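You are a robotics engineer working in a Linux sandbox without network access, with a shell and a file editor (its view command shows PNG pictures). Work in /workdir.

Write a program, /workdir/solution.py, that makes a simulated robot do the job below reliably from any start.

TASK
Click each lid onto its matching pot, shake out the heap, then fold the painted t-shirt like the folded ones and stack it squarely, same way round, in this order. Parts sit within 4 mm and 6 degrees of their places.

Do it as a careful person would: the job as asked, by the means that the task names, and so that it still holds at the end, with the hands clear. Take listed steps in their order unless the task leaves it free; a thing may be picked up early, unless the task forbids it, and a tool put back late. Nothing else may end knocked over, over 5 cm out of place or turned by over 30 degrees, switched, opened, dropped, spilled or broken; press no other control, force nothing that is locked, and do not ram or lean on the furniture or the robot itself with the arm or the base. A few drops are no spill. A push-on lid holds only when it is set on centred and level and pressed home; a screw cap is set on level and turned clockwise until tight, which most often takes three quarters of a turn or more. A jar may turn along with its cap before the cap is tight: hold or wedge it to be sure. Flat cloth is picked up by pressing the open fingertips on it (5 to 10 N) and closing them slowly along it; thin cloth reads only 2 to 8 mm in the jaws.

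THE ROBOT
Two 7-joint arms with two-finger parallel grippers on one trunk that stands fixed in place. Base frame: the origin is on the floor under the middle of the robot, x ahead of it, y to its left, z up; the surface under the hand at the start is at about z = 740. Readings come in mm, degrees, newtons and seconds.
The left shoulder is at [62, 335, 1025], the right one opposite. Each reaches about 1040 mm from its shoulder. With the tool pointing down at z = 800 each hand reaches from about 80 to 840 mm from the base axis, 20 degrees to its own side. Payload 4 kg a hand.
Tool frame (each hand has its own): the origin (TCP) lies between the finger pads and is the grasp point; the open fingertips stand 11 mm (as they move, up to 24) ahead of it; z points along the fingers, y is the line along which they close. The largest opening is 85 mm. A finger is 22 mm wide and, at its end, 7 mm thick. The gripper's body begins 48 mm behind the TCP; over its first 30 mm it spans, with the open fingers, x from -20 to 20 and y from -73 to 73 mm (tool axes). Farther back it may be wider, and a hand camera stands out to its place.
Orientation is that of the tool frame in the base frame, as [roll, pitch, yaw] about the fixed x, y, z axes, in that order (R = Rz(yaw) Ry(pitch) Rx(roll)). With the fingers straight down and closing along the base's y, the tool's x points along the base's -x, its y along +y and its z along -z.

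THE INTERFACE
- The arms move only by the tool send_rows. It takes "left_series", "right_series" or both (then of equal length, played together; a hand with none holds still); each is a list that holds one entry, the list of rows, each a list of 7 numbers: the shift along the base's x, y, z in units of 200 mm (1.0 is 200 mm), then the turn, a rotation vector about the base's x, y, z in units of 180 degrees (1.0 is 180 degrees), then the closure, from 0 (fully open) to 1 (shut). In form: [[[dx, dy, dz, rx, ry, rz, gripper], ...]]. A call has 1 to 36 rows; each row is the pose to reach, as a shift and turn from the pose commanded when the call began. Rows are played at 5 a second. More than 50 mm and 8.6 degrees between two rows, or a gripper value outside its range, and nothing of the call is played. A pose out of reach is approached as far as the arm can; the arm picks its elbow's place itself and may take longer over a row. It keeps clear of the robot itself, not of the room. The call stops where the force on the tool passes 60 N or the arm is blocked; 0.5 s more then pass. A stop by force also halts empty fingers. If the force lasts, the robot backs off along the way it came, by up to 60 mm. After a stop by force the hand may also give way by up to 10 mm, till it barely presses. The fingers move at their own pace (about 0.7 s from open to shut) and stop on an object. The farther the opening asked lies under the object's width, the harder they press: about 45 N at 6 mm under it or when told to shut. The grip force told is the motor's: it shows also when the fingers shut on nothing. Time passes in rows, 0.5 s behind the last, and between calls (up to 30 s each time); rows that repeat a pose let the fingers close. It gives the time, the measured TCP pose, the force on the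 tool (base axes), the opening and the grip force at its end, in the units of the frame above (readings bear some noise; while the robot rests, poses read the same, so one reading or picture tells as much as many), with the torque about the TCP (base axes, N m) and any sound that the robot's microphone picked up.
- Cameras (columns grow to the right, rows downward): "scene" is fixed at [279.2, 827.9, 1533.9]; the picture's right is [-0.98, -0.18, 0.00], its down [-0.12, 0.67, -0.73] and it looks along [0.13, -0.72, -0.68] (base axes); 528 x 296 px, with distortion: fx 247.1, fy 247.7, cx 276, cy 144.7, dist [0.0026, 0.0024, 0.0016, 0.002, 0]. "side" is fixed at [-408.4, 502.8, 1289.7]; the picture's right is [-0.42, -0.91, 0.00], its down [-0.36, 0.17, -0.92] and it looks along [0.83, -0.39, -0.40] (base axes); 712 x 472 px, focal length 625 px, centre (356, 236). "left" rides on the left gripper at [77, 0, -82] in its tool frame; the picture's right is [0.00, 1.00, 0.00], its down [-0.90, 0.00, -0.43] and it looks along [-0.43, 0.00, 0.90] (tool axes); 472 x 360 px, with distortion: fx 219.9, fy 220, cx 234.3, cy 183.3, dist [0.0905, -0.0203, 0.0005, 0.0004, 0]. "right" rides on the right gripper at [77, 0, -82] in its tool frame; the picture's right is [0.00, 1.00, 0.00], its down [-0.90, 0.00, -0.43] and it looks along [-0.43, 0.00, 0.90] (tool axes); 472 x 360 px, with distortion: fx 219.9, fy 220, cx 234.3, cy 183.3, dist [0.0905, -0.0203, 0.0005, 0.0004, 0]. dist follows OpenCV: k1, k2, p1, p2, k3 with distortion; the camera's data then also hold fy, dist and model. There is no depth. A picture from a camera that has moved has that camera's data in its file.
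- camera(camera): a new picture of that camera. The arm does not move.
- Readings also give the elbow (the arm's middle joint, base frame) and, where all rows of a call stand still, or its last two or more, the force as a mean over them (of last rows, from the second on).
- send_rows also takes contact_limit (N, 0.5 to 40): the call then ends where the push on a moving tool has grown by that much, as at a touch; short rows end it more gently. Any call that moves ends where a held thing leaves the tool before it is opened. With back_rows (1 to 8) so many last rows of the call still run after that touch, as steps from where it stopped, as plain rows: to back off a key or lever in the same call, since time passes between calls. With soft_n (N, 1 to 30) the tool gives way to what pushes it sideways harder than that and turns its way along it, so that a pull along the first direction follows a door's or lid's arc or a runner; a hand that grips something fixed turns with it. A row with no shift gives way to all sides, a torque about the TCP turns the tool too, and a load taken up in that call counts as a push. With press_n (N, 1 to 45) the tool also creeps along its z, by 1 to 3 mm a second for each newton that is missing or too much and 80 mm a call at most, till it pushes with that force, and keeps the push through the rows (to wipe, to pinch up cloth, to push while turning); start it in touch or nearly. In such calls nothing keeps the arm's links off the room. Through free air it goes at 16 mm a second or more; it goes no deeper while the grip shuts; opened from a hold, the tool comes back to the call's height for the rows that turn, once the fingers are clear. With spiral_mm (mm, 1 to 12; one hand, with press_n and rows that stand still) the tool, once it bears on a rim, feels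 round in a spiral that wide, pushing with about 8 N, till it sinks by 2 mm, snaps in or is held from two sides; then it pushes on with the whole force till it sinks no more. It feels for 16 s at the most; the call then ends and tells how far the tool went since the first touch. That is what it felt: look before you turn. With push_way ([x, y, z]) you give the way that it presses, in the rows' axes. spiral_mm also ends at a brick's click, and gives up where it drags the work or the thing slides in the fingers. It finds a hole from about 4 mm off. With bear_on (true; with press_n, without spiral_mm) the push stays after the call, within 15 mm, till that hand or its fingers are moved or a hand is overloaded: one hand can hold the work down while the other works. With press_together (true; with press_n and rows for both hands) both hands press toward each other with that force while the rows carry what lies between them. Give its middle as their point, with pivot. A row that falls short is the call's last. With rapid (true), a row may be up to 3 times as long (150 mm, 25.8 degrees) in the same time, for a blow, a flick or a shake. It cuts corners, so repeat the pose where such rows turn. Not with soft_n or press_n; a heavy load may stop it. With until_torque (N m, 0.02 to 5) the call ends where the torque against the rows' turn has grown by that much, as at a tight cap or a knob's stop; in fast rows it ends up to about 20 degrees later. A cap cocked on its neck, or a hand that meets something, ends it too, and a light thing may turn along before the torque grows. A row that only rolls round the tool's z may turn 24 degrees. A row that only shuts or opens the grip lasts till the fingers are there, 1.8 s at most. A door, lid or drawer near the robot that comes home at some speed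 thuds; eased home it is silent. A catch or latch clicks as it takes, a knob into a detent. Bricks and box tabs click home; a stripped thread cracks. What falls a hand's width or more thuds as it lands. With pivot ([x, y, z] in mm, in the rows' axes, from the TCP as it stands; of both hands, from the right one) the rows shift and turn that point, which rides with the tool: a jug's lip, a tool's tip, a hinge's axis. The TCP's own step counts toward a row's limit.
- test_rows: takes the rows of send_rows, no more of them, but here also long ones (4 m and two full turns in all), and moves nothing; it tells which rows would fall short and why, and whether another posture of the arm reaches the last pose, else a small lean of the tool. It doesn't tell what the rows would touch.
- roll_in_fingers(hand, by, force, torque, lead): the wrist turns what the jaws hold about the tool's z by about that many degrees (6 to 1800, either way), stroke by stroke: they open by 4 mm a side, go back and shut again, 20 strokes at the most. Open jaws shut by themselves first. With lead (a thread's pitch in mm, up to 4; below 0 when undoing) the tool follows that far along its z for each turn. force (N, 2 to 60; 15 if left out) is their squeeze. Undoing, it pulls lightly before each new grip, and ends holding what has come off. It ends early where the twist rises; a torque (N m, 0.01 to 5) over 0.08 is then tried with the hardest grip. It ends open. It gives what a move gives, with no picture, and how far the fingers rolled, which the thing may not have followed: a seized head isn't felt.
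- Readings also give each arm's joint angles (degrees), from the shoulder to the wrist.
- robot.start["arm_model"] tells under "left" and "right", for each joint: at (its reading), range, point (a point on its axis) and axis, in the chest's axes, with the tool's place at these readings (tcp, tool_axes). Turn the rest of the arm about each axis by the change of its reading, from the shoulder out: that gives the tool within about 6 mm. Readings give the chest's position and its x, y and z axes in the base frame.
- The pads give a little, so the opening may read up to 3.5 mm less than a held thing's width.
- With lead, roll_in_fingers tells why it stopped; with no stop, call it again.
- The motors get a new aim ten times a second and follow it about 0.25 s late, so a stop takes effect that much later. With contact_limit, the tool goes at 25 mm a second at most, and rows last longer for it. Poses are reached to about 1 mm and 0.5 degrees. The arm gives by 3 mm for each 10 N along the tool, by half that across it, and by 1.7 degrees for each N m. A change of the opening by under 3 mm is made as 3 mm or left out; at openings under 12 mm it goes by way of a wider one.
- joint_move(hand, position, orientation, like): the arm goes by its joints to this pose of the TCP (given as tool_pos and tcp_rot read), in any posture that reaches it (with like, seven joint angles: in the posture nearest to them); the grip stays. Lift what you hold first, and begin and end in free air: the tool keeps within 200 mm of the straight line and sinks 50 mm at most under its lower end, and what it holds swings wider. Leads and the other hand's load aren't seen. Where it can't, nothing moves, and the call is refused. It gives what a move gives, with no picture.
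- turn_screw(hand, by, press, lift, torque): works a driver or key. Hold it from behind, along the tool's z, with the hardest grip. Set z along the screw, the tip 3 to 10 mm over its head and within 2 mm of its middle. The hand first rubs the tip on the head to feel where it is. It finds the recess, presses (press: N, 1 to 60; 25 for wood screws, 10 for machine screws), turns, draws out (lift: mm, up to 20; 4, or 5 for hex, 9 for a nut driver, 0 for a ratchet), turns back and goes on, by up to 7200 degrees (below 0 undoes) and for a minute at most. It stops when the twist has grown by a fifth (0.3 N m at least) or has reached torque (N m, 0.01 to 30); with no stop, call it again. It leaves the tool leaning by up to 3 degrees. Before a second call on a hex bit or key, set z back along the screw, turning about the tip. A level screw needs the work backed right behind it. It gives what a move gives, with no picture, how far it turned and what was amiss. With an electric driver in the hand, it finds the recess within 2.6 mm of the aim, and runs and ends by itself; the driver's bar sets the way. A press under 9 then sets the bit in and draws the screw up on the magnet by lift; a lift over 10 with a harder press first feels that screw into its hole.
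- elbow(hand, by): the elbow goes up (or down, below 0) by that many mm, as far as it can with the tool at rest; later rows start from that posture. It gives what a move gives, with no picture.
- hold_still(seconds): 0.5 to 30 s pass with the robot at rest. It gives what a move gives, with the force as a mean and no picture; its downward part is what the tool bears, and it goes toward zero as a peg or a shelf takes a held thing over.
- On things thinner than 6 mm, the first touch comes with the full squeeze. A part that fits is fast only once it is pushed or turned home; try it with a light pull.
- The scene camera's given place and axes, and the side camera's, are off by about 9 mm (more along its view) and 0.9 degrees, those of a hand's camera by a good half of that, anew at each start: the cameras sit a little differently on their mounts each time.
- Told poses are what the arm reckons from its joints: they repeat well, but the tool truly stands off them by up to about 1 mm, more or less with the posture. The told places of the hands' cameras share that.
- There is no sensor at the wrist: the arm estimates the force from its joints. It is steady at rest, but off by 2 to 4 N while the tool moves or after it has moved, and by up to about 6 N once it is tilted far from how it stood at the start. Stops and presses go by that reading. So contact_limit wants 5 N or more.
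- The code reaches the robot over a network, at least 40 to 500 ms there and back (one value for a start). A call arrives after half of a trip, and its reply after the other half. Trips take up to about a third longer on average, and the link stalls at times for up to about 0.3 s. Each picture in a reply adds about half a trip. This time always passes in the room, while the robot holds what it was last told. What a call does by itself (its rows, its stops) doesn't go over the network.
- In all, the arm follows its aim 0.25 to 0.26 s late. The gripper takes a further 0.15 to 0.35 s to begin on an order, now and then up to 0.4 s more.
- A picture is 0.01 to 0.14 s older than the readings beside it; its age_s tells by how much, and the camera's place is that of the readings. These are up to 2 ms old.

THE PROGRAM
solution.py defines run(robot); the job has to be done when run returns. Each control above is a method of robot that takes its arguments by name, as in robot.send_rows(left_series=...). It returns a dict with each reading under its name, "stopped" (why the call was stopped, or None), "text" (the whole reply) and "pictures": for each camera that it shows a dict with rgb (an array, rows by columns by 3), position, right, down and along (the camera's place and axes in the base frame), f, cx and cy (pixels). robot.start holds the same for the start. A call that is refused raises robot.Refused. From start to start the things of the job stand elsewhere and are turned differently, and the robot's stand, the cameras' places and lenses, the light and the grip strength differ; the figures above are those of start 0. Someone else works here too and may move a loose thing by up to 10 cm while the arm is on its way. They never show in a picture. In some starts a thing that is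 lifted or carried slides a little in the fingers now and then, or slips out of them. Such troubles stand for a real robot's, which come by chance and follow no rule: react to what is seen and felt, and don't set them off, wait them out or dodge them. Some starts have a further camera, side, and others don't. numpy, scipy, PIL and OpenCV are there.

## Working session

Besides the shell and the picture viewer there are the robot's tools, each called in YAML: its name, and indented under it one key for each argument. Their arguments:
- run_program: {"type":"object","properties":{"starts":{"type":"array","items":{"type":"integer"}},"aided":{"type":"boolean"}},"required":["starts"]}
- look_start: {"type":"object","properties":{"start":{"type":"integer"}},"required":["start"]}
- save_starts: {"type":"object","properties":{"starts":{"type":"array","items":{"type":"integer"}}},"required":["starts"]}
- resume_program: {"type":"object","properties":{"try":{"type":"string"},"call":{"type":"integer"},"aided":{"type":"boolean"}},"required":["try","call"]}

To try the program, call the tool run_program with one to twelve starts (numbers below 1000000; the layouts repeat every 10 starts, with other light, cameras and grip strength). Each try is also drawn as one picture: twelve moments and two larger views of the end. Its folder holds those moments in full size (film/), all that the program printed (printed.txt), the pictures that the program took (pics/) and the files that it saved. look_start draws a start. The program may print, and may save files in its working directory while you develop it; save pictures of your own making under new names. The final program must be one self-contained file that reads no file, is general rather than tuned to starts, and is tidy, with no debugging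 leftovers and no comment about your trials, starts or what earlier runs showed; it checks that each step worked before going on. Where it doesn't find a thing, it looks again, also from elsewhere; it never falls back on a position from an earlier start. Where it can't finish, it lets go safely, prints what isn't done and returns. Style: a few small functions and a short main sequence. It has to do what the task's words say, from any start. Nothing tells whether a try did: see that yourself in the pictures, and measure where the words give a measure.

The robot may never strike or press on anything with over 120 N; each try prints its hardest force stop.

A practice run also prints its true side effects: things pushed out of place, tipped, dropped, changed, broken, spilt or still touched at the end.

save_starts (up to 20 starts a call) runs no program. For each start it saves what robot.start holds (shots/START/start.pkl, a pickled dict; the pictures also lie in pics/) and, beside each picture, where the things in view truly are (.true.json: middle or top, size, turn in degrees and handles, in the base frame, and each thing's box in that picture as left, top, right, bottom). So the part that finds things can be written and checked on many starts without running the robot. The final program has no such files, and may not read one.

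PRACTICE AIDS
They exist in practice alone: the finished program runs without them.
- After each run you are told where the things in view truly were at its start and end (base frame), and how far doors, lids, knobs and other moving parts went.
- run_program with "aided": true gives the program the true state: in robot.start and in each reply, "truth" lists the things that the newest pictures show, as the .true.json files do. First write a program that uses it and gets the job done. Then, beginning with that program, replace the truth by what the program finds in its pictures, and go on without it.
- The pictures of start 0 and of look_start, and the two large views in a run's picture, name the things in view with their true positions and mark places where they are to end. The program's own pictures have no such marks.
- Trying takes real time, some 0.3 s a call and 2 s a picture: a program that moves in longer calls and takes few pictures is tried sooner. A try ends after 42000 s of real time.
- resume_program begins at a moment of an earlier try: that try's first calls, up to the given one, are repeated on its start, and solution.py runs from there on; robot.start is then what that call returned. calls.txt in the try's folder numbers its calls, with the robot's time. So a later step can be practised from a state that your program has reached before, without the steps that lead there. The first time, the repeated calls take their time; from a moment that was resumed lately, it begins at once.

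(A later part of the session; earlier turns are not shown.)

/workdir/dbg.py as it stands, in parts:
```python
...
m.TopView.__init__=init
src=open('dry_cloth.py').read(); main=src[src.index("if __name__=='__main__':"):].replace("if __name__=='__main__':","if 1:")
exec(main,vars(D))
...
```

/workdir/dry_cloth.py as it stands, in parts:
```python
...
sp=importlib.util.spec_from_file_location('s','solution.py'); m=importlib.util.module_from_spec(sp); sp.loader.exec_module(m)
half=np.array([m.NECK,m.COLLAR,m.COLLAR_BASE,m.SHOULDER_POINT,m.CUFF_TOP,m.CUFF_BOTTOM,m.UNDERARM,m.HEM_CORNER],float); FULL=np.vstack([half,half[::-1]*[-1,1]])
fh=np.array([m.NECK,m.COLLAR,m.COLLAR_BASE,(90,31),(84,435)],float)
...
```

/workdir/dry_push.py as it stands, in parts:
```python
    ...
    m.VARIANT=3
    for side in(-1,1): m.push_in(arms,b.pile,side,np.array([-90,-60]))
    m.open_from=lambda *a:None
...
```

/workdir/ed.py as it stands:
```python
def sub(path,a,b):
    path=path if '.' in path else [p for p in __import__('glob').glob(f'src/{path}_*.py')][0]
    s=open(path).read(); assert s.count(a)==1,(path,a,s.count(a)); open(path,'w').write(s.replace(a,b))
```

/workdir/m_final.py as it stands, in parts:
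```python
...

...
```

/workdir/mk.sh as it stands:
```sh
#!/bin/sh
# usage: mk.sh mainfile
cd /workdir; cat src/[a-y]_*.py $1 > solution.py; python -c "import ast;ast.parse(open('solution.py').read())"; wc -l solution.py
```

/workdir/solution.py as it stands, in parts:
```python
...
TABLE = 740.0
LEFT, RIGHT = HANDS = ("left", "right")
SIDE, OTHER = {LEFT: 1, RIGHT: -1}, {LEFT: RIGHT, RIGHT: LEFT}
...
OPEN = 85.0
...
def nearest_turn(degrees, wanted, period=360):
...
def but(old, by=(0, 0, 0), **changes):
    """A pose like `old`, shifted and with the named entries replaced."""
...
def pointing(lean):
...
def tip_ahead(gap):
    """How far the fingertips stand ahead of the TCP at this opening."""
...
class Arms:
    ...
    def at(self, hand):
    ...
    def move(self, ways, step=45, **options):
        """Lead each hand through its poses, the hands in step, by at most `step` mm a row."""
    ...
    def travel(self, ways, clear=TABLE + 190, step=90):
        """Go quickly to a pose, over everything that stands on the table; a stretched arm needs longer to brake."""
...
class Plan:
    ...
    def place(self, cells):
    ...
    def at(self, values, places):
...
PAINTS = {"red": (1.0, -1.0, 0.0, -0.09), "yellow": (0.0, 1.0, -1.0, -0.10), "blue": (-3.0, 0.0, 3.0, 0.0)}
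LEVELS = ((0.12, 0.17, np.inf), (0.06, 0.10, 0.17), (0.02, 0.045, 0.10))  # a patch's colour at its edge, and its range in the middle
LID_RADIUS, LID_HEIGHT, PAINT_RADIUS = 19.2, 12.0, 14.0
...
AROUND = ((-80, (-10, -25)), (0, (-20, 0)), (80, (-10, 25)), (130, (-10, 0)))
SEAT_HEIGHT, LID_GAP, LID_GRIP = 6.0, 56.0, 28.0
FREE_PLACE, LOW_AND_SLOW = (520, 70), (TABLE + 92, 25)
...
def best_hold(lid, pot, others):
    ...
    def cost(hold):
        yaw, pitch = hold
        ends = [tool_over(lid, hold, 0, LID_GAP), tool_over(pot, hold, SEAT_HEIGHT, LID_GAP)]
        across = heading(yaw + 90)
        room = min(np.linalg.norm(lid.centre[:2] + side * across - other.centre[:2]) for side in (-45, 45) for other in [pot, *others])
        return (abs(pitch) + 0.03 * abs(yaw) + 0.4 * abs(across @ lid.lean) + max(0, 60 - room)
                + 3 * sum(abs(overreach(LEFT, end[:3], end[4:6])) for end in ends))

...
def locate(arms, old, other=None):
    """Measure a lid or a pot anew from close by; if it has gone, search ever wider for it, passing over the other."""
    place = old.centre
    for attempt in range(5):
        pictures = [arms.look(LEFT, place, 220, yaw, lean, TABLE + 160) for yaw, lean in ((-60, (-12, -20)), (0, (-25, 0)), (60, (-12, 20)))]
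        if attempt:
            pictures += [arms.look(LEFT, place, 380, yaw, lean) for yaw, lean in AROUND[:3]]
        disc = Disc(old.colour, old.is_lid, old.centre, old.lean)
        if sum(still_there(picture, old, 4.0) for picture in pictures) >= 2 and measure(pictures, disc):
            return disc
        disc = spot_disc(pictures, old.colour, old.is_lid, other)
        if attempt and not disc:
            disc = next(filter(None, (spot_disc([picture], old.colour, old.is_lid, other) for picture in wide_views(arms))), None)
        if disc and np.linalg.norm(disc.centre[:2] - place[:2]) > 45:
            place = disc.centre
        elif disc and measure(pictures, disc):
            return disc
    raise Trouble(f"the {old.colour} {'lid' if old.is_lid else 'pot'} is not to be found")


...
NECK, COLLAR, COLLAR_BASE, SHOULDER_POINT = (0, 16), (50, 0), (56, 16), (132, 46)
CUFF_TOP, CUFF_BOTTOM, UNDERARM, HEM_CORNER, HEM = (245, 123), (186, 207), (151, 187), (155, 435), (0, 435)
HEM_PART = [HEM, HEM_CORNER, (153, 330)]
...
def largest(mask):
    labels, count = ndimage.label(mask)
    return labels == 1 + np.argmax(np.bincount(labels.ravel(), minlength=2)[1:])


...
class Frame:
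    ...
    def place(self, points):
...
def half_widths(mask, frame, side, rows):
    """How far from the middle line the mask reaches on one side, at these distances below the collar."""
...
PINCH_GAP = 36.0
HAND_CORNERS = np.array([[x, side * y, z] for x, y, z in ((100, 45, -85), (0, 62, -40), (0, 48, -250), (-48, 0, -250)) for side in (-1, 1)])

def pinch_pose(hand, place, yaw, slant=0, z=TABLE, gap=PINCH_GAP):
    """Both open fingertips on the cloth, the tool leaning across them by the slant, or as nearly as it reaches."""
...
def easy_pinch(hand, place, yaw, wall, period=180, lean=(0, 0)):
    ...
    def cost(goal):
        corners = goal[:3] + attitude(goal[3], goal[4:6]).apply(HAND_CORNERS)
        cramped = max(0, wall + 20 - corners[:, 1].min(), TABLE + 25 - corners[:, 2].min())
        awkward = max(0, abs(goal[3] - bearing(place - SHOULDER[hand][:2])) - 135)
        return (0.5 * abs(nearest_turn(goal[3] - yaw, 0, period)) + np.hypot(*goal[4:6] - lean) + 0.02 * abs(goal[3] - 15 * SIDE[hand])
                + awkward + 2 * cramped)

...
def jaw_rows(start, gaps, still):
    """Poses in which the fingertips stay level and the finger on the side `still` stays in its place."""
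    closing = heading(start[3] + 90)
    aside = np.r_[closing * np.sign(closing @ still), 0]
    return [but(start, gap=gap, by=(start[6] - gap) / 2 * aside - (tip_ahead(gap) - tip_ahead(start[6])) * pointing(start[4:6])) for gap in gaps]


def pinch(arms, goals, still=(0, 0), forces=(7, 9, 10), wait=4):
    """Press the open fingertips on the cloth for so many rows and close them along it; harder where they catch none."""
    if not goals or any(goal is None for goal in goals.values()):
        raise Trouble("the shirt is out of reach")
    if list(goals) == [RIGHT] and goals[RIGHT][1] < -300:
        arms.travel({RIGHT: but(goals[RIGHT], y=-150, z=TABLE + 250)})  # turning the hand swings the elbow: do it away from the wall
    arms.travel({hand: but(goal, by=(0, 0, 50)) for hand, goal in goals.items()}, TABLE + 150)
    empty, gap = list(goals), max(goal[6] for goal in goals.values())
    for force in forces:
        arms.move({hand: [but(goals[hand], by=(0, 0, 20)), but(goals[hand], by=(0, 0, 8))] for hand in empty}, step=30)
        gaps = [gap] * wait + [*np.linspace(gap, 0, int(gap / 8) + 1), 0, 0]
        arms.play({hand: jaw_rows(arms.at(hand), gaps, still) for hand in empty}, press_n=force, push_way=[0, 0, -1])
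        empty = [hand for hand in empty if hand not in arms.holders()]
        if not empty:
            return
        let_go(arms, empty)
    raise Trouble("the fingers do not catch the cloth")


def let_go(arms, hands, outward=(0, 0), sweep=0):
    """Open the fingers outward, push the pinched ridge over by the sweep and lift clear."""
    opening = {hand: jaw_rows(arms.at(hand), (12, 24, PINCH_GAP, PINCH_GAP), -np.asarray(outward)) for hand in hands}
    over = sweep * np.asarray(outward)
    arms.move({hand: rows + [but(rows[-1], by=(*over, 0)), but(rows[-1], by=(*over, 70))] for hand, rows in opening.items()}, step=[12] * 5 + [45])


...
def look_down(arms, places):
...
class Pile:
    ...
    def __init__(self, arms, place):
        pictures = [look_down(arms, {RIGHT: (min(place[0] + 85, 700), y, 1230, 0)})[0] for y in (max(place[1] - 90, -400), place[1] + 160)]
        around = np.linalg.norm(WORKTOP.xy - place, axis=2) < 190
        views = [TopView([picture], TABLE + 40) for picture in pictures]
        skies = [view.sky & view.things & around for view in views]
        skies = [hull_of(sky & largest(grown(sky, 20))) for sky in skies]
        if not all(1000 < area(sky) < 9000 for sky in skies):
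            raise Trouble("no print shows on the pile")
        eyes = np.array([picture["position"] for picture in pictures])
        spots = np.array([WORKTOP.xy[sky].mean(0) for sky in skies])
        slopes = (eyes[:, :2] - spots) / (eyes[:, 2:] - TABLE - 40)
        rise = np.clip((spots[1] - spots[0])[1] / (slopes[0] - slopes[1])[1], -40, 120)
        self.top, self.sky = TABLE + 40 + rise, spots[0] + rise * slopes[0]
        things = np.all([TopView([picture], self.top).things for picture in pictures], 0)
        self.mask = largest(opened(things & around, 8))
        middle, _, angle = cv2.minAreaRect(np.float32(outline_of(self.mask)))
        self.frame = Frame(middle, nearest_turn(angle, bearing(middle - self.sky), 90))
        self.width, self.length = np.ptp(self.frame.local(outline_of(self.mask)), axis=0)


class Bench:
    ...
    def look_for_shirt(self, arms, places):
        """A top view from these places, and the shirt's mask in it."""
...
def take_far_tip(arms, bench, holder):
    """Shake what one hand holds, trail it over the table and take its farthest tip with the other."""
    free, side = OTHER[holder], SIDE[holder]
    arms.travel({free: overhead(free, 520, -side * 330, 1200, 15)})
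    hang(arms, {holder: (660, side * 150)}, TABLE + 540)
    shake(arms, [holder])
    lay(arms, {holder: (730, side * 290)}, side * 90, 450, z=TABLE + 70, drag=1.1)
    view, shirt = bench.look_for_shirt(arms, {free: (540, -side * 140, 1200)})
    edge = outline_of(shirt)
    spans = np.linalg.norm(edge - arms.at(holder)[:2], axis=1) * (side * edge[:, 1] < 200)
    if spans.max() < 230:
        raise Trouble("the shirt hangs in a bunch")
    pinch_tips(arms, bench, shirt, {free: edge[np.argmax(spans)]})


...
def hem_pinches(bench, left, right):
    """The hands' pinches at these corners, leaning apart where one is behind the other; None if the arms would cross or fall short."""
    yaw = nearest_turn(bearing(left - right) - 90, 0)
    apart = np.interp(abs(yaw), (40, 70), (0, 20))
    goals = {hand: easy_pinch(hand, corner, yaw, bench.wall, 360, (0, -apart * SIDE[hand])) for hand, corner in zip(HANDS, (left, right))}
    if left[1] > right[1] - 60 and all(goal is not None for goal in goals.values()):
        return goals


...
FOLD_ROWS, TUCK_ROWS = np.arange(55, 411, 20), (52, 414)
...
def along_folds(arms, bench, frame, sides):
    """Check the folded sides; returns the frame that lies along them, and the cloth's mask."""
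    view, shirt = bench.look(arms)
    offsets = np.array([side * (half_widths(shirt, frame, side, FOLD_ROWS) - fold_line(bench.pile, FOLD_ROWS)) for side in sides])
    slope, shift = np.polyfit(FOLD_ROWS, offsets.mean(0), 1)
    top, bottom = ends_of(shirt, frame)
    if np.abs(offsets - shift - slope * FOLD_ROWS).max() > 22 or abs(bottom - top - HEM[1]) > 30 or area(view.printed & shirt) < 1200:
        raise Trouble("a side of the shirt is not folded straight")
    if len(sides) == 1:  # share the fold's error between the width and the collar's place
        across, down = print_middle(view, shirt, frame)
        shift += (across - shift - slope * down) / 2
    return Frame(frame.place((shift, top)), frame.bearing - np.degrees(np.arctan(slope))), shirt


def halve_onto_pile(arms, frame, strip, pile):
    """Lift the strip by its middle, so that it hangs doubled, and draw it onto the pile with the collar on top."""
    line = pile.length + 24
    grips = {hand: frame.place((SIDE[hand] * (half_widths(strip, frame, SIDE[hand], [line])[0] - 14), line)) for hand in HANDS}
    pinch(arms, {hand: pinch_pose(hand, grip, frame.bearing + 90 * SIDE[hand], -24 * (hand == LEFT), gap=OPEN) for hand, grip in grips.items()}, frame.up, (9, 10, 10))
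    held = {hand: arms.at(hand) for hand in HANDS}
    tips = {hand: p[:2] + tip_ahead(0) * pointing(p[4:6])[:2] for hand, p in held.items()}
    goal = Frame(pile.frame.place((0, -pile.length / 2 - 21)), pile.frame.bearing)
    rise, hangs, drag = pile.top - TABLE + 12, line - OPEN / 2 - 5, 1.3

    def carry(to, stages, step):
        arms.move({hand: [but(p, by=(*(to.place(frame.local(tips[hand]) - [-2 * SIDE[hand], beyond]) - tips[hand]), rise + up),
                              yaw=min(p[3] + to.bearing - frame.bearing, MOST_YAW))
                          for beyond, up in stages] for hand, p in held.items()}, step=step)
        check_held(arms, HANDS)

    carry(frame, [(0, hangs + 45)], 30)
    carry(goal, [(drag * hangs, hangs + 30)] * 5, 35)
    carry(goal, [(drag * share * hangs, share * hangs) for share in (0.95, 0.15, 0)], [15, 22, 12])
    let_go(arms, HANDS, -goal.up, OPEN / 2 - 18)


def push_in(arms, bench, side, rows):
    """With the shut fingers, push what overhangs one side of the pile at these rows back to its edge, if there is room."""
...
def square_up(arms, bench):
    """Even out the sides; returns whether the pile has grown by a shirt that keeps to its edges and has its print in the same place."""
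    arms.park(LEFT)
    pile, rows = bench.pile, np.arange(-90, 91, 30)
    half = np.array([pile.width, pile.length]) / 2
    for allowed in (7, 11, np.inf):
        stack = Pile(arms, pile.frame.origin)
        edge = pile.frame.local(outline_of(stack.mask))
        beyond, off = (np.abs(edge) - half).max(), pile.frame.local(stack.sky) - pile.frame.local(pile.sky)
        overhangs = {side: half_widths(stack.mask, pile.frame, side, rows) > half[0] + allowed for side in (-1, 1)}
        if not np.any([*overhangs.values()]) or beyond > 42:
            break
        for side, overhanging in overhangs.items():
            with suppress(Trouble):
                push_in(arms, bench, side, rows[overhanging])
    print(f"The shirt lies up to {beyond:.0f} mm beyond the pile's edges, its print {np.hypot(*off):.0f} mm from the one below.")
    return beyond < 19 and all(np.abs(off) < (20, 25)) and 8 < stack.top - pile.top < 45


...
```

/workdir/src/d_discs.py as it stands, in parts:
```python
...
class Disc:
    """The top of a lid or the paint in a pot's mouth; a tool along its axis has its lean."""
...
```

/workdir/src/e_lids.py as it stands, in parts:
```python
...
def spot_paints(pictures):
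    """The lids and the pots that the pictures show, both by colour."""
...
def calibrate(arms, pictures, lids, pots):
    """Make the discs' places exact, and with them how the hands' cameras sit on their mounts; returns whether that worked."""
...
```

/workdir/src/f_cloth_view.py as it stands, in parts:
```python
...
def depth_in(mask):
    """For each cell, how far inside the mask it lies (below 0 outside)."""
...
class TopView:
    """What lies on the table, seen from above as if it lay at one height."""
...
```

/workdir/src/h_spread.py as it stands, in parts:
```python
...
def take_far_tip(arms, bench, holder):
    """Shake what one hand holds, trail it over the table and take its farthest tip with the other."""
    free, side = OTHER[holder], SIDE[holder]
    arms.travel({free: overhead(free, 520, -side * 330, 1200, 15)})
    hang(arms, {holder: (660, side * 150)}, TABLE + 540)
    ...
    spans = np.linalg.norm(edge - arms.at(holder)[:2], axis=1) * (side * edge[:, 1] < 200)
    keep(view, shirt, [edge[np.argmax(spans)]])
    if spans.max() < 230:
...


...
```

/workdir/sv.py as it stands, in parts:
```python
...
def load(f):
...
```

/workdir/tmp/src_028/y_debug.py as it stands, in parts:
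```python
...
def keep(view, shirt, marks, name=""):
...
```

```bash
cd /workdir && python - <<'EOF'
from ed import sub
sub('d','''LEVELS = ((0.12, 0.17, np.inf), (0.06, 0.10, 0.17), (0.02, 0.045, 0.10))  # a patch's colour at its edge, and its range in the middle''','''LEVELS = ((0.12, 0.17, np.inf), (0.06, 0.10, 0.17), (0.02, 0.045, 0.10))''')
sub('e','''        room = min(np.linalg.norm(lid.centre[:2] + side * across - other.centre[:2]) for side in (-45, 45) for other in [pot, *others])''','''        room = min(np.linalg.norm((lid.centre - other.centre)[:2] + side * across)
                   for side in (-45, 45) for other in [pot, *others])''')
sub('e','''for yaw, lean in ((-60, (-12, -20)), (0, (-25, 0)), (60, (-12, 20)))]''','''for yaw, lean in CLOSE_BY]''')
sub('e','''SEAT_HEIGHT, LID_GAP, LID_GRIP = ''','''CLOSE_BY = ((-60, (-12, -20)), (0, (-25, 0)), (60, (-12, 20)))
SEAT_HEIGHT, LID_GAP, LID_GRIP = ''')
sub('g','''HAND_CORNERS = np.array([[x, side * y, z] for x, y, z in ((100, 45, -85), (0, 62, -40), (0, 48, -250), (-48, 0, -250)) for side in (-1, 1)])''','''HAND_CORNERS = np.array([[x, side * y, z] for side in (-1, 1)
                         for x, y, z in ((100, 45, -85), (0, 62, -40), (0, 48, -250), (-48, 0, -250))])''')
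sub('g','''        return (0.5 * abs(nearest_turn(goal[3] - yaw, 0, period)) + np.hypot(*goal[4:6] - lean) + 0.02 * abs(goal[3] - 15 * SIDE[hand])
                + awkward + 2 * cramped)''','''        unlike = 0.5 * abs(nearest_turn(goal[3] - yaw, 0, period)) + np.hypot(*goal[4:6] - lean)
        return unlike + awkward + 2 * cramped + 0.02 * abs(goal[3] - 15 * SIDE[hand])''')
sub('g','''    aside = np.r_[closing * np.sign(closing @ still), 0]
    return [but(start, gap=gap, by=(start[6] - gap) / 2 * aside - (tip_ahead(gap) - tip_ahead(start[6])) * pointing(start[4:6])) for gap in gaps]''','''    aside, ahead = np.r_[closing * np.sign(closing @ still), 0], pointing(start[4:6])
    return [but(start, gap=gap, by=(start[6] - gap) / 2 * aside + (tip_ahead(start[6]) - tip_ahead(gap)) * ahead)
            for gap in gaps]''')
sub('g','''    if list(goals) == [RIGHT] and goals[RIGHT][1] < -300:
        arms.travel({RIGHT: but(goals[RIGHT], y=-150, z=TABLE + 250)})  # turning the hand swings the elbow: do it away from the wall''','''    if list(goals) == [RIGHT] and goals[RIGHT][1] < -300:  # turning the hand swings the elbow: do it away from the wall
        arms.travel({RIGHT: but(goals[RIGHT], y=-150, z=TABLE + 250)})''')
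sub('g','''    opening = {hand: jaw_rows(arms.at(hand), (12, 24, PINCH_GAP, PINCH_GAP), -np.asarray(outward)) for hand in hands}
    over = sweep * np.asarray(outward)
    arms.move({hand: rows + [but(rows[-1], by=(*over, 0)), but(rows[-1], by=(*over, 70))] for hand, rows in opening.items()}, step=[12] * 5 + [45])''','''    def way(hand):
        opening = jaw_rows(arms.at(hand), (12, 24, PINCH_GAP, PINCH_GAP), np.negative(outward))
        return opening + [but(opening[-1], by=(*np.multiply(sweep, outward), up)) for up in (0, 70)]

    arms.move({hand: way(hand) for hand in hands}, step=[12] * 5 + [45])''')
sub('h','''        pictures = [look_down(arms, {RIGHT: (min(place[0] + 85, 700), y, 1230, 0)})[0] for y in (max(place[1] - 90, -400), place[1] + 160)]''','''        pictures = [look_down(arms, {RIGHT: (min(place[0] + 85, 700), y, 1230, 0)})[0]
                    for y in (max(place[1] - 90, -400), place[1] + 160)]''')
sub('h','''"""The hands' pinches at these corners, leaning apart where one is behind the other; None if the arms would cross or fall short."""''','''"""Pinches at these corners, leaning apart where one is behind the other; None if the arms would cross or fall short."""''')
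sub('h','''(0, -apart * SIDE[hand])) for hand, corner''','''(0, -apart * SIDE[hand]))
             for hand, corner''')
sub('i','''    if np.abs(offsets - shift - slope * FOLD_ROWS).max() > 22 or abs''','''    crooked = np.abs(offsets - shift - slope * FOLD_ROWS).max() > 22
    if crooked or abs''')
sub('i','''    grips = {hand: frame.place((SIDE[hand] * (half_widths(strip, frame, SIDE[hand], [line])[0] - 14), line)) for hand in HANDS}
    pinch(arms, {hand: pinch_pose(hand, grip, frame.bearing + 90 * SIDE[hand], -24 * (hand == LEFT), gap=OPEN) for hand, grip in grips.items()}, frame.up, (9, 10, 10))''','''    grips = {side: frame.place((side * (half_widths(strip, frame, side, [line])[0] - 14), line)) for side in (-1, 1)}
    pinch(arms, {hand: pinch_pose(hand, grips[side], frame.bearing + 90 * side, -24 * (hand == LEFT), gap=OPEN)
                 for hand, side in SIDE.items()}, still=frame.up, forces=(9, 10, 10))''')
sub('i','''"""Even out the sides; returns whether the pile has grown by a shirt that keeps to its edges and has its print in the same place."""''','''"""Even out the sides; returns whether the pile has grown by a shirt that matches its edges and its print."""''')
sub('f','''CUFF_TOP, CUFF_BOTTOM, UNDERARM, HEM_CORNER, HEM = (245, 123), (186, 207), (151, 187), (155, 435), (0, 435)''','''CUFF_TOP, HEM_CORNER, HEM = (245, 123), (155, 435), (0, 435)''')
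sub('f','''    labels, count = ndimage.label(mask)
    return''','''    labels, _ = ndimage.label(mask)
    return''')
sub('h','''    view, shirt = bench.look_for_shirt(arms, {free''','''    _, shirt = bench.look_for_shirt(arms, {free''')
sub('h','keep(view, shirt, [edge[np.argmax(spans)]])','keep(None, shirt, [edge[np.argmax(spans)]])')
sub('dry_cloth.py','m.CUFF_BOTTOM,m.UNDERARM','(186,207),(151,187)')
sub('dry_push.py','m.push_in(arms,b.pile,','m.push_in(arms,b,')
EOF
python mkfinal.py; awk 'length>126{print FNR": "$0}' solution.py
```

```text
1383 lines; longest [128, 128, 128, 128, 129, 129, 129, 130, 130, 130, 130, 131]
unused [] []
360:     """For each round patch of this colour, paled by glare or not: the camera's place, the ray to it and the angle it spans."""
374:     rays = [(eye, np.eye(3) - np.outer(ray, ray)) for eye, ray, _ in patches if np.linalg.norm(np.cross(guess - eye, ray)) < 10]
478:     pictures = [arms.look(LEFT, middle, distance + 100)] + [arms.look(LEFT, middle, distance, yaw, lean) for yaw, lean in AROUND]
521:     return pose_of(middle - rotation.apply([0, 0, tip_ahead(2 * LID_RADIUS) - 3.5 + 9 * heading(abs(pitch))[1]]), rotation, gap)
565:             disc = next(filter(None, (spot_disc([picture], old.colour, old.is_lid, other) for picture in wide_views(arms))), None)
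752:     """How much warmer, greener and brighter than the bare table each pixel is; where red is clipped, green stands in for it."""
776:     return WORKTOP.place(max(cv2.findContours(np.uint8(mask), cv2.RETR_EXTERNAL, cv2.CHAIN_APPROX_NONE)[0], key=len)[:, 0, ::-1])
804:     """Lay a part of the shirt's outline on the mask's edge, turned by so much at most; returns its frame and its mean miss."""
932:     arms.move({hand: [but(goal, by=back + [0, 0, 15]), but(goal, by=back), goal] for hand, goal in low.items()}, step=[60, 10, 42])
939:         return [but(now, by=(0, 0, 30)), but(now, y=SIDE[which] * max(SIDE[which] * now[1], least), z=max(now[2], TABLE + 220))]
1106:     """Lay the shirt out by the held tip and the farthest from it; the first gives way to a third where they span too little."""
1142:     """The sleeve for each hand that brings the face up; only the better one if the other is hidden or the arms would cross."""
1196:     straight = abs(frame.bearing) < 12 and abs(top.bearing - frame.bearing) < 10 and abs(print_middle(view, shirt, frame)[0]) < 13
1254:     pinch(arms, {LEFT: pinch_pose(LEFT, near, frame.bearing, 20), RIGHT: pinch_pose(RIGHT, far, frame.bearing + skew)}, inward)
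1258:         arms.move({hand: [but(p, by=(*(along * inward), up), lean=p[4:6] - [0, up / 10 * (hand == LEFT)]) for along, up in stages]
1271:     offsets = np.array([side * (half_widths(shirt, frame, side, FOLD_ROWS) - fold_line(bench.pile, FOLD_ROWS)) for side in sides])
1295:         arms.move({hand: [but(p, by=(*(to.place(frame.local(tips[hand]) - [-2 * SIDE[hand], beyond]) - tips[hand]), rise + up),
1333:     print(f"The shirt lies up to {beyond:.0f} mm beyond the pile's edges, its print {np.hypot(*off):.0f} mm from the one below.")
```

```bash
cd /workdir && ./mk.sh m_x.py && cat tmp/src_028/[a-y]_*.py > tmp/old.py && cat > tmp/eq.py <<'EOF'
import sys; sys.path[:0]=['/workdir','/workdir/tmp']
from sv import *
import old, pickle; old.note=m.note
for s in (5,8,107):
    for v in pickle.load(open(f'runs/028_start{s}/views.pkl','rb'))[:8]:
        a,b=m.TopView(v['pics']),old.TopView(v['pics']); print([(getattr(a,k)!=getattr(b,k)).sum() for k in('sky','things','table')], np.abs(m.depth_in(a.things)-old.depth_in(a.things)).max(),end=' ')
print()
for d,fs,D in pickle.load(open('tmp/surveys.pkl','rb')):
    P=[load(f) for f in fs[:7]]; l,p=m.spot_paints(P)
    print(d[5:],len(l),len(p),round(max(np.linalg.norm((l if isl else p)[c].centre-x) for c,isl,x in D),1),[len(x) for x in m.spot_paints(P[:1])],end=' | ')
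EOF
python tmp/eq.py | sed 's/np.int64//g'; timeout 250 python dry_lids.py 0 7 8 | cut -c1-150
```

```text
1528 solution.py
[(0), (0), (0)] 0.0 [(0), (0), (0)] 0.0 [(0), (0), (0)] 0.0 [(0), (0), (0)] 0.0 [(0), (0), (0)] 0.0 [(0), (0), (0)] 0.0 [(0), (0), (0)] 0.0 [(0), (0), (0)] 0.0 [(0), (0), (0)] 0.0 [(0), (0), (0)] 0.0 [(0), (0), (0)] 0.0 [(0), (0), (0)] 0.0 [(0), (0), (0)] 0.0 [(0), (0), (0)] 0.0 [(0), (0), (0)] 0.0 [(0), (0), (0)] 0.0 [(0), (0), (0)] 0.0 [(0), (0), (0)] 0.0 [(0), (0), (0)] 0.0 [(0), (0), (0)] 0.0 [(0), (0), (0)] 0.0 [(0), (0), (0)] 0.0 [(0), (0), (0)] 0.0 [(0), (0), (0)] 0.0 
020_start64 3 3 5.8 [3, 2] | 020_start65 3 3 5.1 [3, 3] | 020_start66 3 3 6.7 [3, 2] | 020_start67 3 3 5.2 [3, 2] | 020_start68 3 3 0.5 [3, 2] | 020_start69 3 3 2.3 [3, 3] | 020_start70 3 3 6.2 [3, 2] | 020_start71 3 3 2.5 [3, 2] | 020_start72 3 3 25.6 [3, 2] | 020_start73 3 3 0.5 [3, 2] | 020_start78 3 3 1.8 [3, 2] | 020_start82 3 3 0.9 [3, 2] | 024_start74 3 3 10.9 [3, 3] | 024_start75 3 3 7.0 [3, 3] | 024_start76 3 3 4.5 [3, 2] | 024_start77 3 3 1.5 [3, 2] | 024_start79 3 3 2.2 [3, 3] | 024_start80 3 3 3.2 [3, 1] | 024_start81 3 3 12.2 [3, 3] | 024_start83 3 3 0.9 [3, 2] | 024_start85 3 3 1.9 [3, 3] | 024_start87 3 3 12.9 [3, 3] | 024_start88 3 3 1.1 [3, 2] | 024_start92 3 3 0.5 [3, 2] | 028_start100 3 3 10.2 [3, 2] | 028_start104 3 3 4.3 [3, 3] | 028_start107 3 3 2.8 [3, 2] | 028_start112 3 3 3.7 [3, 3] | 028_start116 3 3 20.2 [3, 2] | 028_start125 3 3 5.0 [3, 3] | 028_start131 3 3 4.7 [3, 3] | 028_start133 3 3 9.0 [3, 2] | 028_start138 3 3 1.3 [3, 2] | 028_start139 3 3 4.9 [3, 1] | 028_start5 3 3 0.9 [3, 3] | 028_start8 3 3 0.4 [3, 2] | == start 0 [[371.0, 515.0, 757.0], [307.0, 475.0, 755.0], [572.0, 531.0, 756.0], [549.0, 330.0, 785.0], [475.0, 444.0, 789.0], [512.0, 387.0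, 787.0]]
13 grasp right (75, -30) 37.5 [0.0, 0.0, 0.0] [405.0, -244.0, 1250.0]
The red lid has clicked on.
The yellow lid has clicked on.
The blue lid has clicked on.
t 227.2999999999999
== start 7 [[394.0, 453.0, 757.0], [325.0, 451.0, 758.0], [486.0, 403.0, 759.0], [303.0, 292.0, 790.0], [437.0, 315.0, 790.0], [370.0, 303.0, 790.0]]
The red lid has clicked on.
39 grasp right (75, -30) 37.5 [0.0, 0.0, 0.0] [405.0, -244.0, 1250.0]
The yellow lid has clicked on.
The blue lid has clicked on.
t 227.49999999999991
== start 8 [[494.0, 653.0, 755.0], [390.0, 604.0, 756.0], [420.0, 517.0, 757.0], [547.0, 514.0, 790.0], [677.0, 477.0, 786.0], [612.0, 495.0, 788.0]]
The red lid has clicked on.
The yellow lid has clicked on.
65 grasp right (75, -30) 37.5 [0.0, 0.0, 0.0] [405.0, -244.0, 1250.0]
The blue lid has clicked on.
t 227.49999999999974
```

```bash
cd /workdir && for n in 7 0 4; do V=1 timeout 100 python dry_cloth.py $n 2>&1 | sed '/square?/q' | tail -9 | cut -c1-170; done; timeout 200 python dry_push.py 2>&1 | grep -c pushed
```

```text
   45 ('fold', 107.20000000000012, [[-3, -2, -1, 0, -2, -1, 0, 1, 2, 3, 2, 3, 4, 5, 5, 6, 5, 6]], 6, 440)
   48 ('pinch', 115.50000000000013, ('left', [368.0, 113.0, 765.0, 1.0, 20.0, 0.0, 36.0], [-0.3, -18.0, 9.2], 3, [0.0, 0.0, 0.0]), ('right', [729.0, 112.0, 765.0, 19.0, 2
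   52 ('fold', 125.50000000000014, [[2, 2, 3, 1, 1, 1, 2, 2, 3, 3, 1, 2, 2, 2, 3, 3, 1, 1], [3, 3, 3, 0, 0, 0, -2, -2, -2, -5, -5, -5, -7, -7, -10, -10, -10, -12]], 0, 43
   54 ('unwound', 'right', 129.5000000000001, [4.2, 13.9, 0.2, 60.5, -0.1, 105.6, -4.0])
   57 ('packet', 'pile', 135.00000000000009, array([ 381., -369.]), (28.1), 191, 231, (780.7), array([-0., 78.]))
   60 ('pinch', 143.20000000000007, ('left', [525.0, 90.0, 753.0, 92.0, 1.0, -24.0, 85.0], [42.3, 7.0, 20.7], 3, [0.0, 0.0, 0.0]), ('right', [530.0, -53.0, 750.0, -88.0, 
   65 ('unwound', 'left', 160.1, [-39.5, 4.1, -0.2, 90.4, 1.5, 71.5, 39.0])
   67 ('packet', 'final', 164.19999999999996, array([ 381., -369.]), (28.1), 191, 230, (781.8), array([-1., 78.]))
   67 ('square?', array([ 0., -0.]), array([-0., -0.]), 1, [[-1.0, -1.0, -1.0, -0.0, -1.0, -0.0, -0.0], [-1.0, -2.0, -1.0, -0.0, 0.0, -1.0, -0.0]])
   40 ('pinch', 96.70000000000009, ('left', [378.0, -38.0, 765.0, 2.0, 20.0, 1.0, 36.0], [-1.1, 18.0, 9.2], 3, [0.0, 0.0, 0.0]), ('right', [743.0, -20.0, 764.0, 2.0, 12.0
   44 ('fold', 106.50000000000011, [[-2, -1, 0, -1, -1, 0, 1, 2, 3, 4, 5, 4, 4, 5, 6, 7, 6, 7]], 6, 440)
   47 ('pinch', 114.80000000000013, ('left', [368.0, 154.0, 765.0, 1.0, 20.0, 0.0, 36.0], [-0.3, -18.0, 9.2], 3, [0.0, 0.0, 0.0]), ('right', [727.0, 152.0, 765.0, 26.0, 2
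   51 ('fold', 124.60000000000015, [[2, 2, 3, 1, 1, 2, 2, 2, 3, 3, 4, 2, 2, 2, 3, 1, 1, 1], [2, 2, 2, -1, -1, -1, -3, -3, -4, -6, -6, -6, -9, -9, -11, -11, -11, -14]], 0,
   52 ('unwound', 'left', 127.70000000000016, [-39.5, 4.1, -0.2, 90.4, 1.5, 71.5, 39.0])
   55 ('packet', 'pile', 133.40000000000012, array([ 466., -260.]), (21.1), 192, 232, (780.5), array([ 0., 79.]))
   58 ('pinch', 141.6000000000001, ('left', [524.0, 130.0, 753.0, 92.0, 1.0, -24.0, 85.0], [42.3, 7.0, 20.7], 3, [0.0, 0.0, 0.0]), ('right', [529.0, -11.0, 750.0, -88.0, 
   65 ('packet', 'final', 162.40000000000003, array([ 466., -260.]), (21.2), 190, 231, (781.5), array([ 0., 78.]))
   65 ('square?', array([-1., -0.]), array([-0., -0.]), 1, [[-1.0, -1.0, -1.0, -1.0, -1.0, -1.0, -1.0], [-1.0, -1.0, -2.0, -1.0, -1.0, -1.0, -1.0]])
   40 ('pinch', 96.10000000000008, ('left', [378.0, -77.0, 765.0, 2.0, 20.0, 1.0, 36.0], [-1.1, 18.0, 9.2], 3, [0.0, 0.0, 0.0]), ('right', [744.0, -60.0, 764.0, 2.0, 8.0,
   44 ('fold', 105.9000000000001, [[-2, -2, -1, 0, -1, 0, 1, 2, 3, 3, 3, 3, 4, 5, 6, 7, 6, 6]], 6, 440)
   47 ('pinch', 114.20000000000012, ('left', [368.0, 113.0, 765.0, 1.0, 20.0, 0.0, 36.0], [-0.3, -18.0, 9.2], 3, [0.0, 0.0, 0.0]), ('right', [729.0, 113.0, 765.0, 19.0, 2
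   51 ('fold', 124.20000000000013, [[2, 2, 3, 1, 1, 1, 2, 2, 3, 3, 1, 2, 2, 2, 3, 3, 1, 2], [2, 2, 2, 0, 0, 0, -3, -3, -3, -5, -5, -5, -8, -8, -10, -10, -10, -13]], 0, 43
   55 ('packet', 'pile', 133.0000000000001, array([ 420., -374.]), (-10.3), 191, 231, (780.6), array([-1., 78.]))
   58 ('pinch', 141.2000000000001, ('left', [525.0, 90.0, 753.0, 92.0, 1.0, -24.0, 85.0], [42.3, 7.0, 20.7], 3, [0.0, 0.0, 0.0]), ('right', [530.0, -53.0, 750.0, -88.0, 0
   63 ('unwound', 'left', 158.90000000000003, [-39.5, 4.1, -0.2, 90.4, 1.5, 71.5, 39.0])
   65 ('packet', 'final', 163.60000000000002, array([ 421., -374.]), (-10.0), 189, 229, (783.6), array([-0., 78.]))
   65 ('square?', array([-1.,  0.]), array([ 1., -1.]), 3, [[-2.0, -2.0, -2.0, -2.0, -2.0, -1.0, -2.0], [-1.0, -1.0, -2.0, -1.0, -1.0, -1.0, -2.0]])
20
```

```bash
cd /workdir && cat > tmp/eq2.py <<'EOF'
import sys; sys.path[:0]=['/workdir','/workdir/tmp']
from sv import *
import pickle, types
for d,fs,D in pickle.load(open('tmp/surveys.pkl','rb')):
    P=[load(f) for f in fs[:7]]; l,p=m.spot_paints(P); new=[*l.values(),*p.values()]; c0=np.array([x.centre for x in new]); o=[m.Disc(*x) for x in D]; o0=np.array([x[2] for x in D])
    if np.abs(c0-o0).max()<5: continue
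    ok=[m.calibrate(types.SimpleNamespace(mounts={h:np.zeros(6) for h in m.HANDS}),P,X[:3],X[3:]) for X in (new,o)]
    c1,o1=(np.array([x.centre for x in X]) for X in (new,o))
    print(d[5:],ok,'final diff',np.abs(c1-o1).max().round(1),'coarse err new',np.linalg.norm(c0-o1,axis=1).round(),'old',np.linalg.norm(o0-o1,axis=1).round())
EOF
python tmp/eq2.py
```

```text
020_start64 [True, True] final diff 0.1 coarse err new [4. 6. 3. 7. 9. 4.] old [6. 7. 3. 7. 9. 4.]
020_start66 [True, True] final diff 0.1 coarse err new [7. 5. 8. 1. 2. 4.] old [7. 3. 8. 1. 3. 4.]
020_start70 [True, True] final diff 0.2 coarse err new [6. 4. 7. 4. 5. 4.] old [6. 4. 7. 4. 1. 4.]
020_start72 [True, True] final diff 0.1 coarse err new [12. 10. 23. 13. 12. 13.] old [12.  9. 23. 13. 30. 13.]
024_start74 [True, True] final diff 0.0 coarse err new [9. 8. 6. 6. 7. 7.] old [8. 6. 6. 6. 7. 7.]
024_start75 [True, True] final diff 0.0 coarse err new [10.  7.  8.  3.  4. 14.] old [ 9.  7.  8.  3.  4. 14.]
024_start81 [True, True] final diff 0.1 coarse err new [13.  6. 13.  7. 19. 13.] old [ 5.  6. 13.  7. 15. 13.]
024_start87 [True, True] final diff 0.1 coarse err new [11. 12. 10. 11.  9.  9.] old [11. 12. 10. 11.  5.  9.]
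028_start100 [True, True] final diff 0.1 coarse err new [5. 5. 5. 2. 5. 4.] old [5. 5. 5. 2. 5. 4.]
028_start116 [True, True] final diff 0.2 coarse err new [ 8.  9.  6.  8. 13.  6.] old [8. 9. 6. 8. 9. 6.]
028_start133 [True, True] final diff 0.1 coarse err new [10.  6. 11. 12. 12. 10.] old [11. 13. 11. 13. 10. 10.]
```

```bash
cd /workdir && python mkfinal.py && cp solution.py tmp/final_A.py && cp -r src tmp/src_A && python -c "import solution"
```

```text
1383 lines; longest [128, 128, 128, 128, 129, 129, 129, 130, 130, 130, 130, 131]
unused [] []
```

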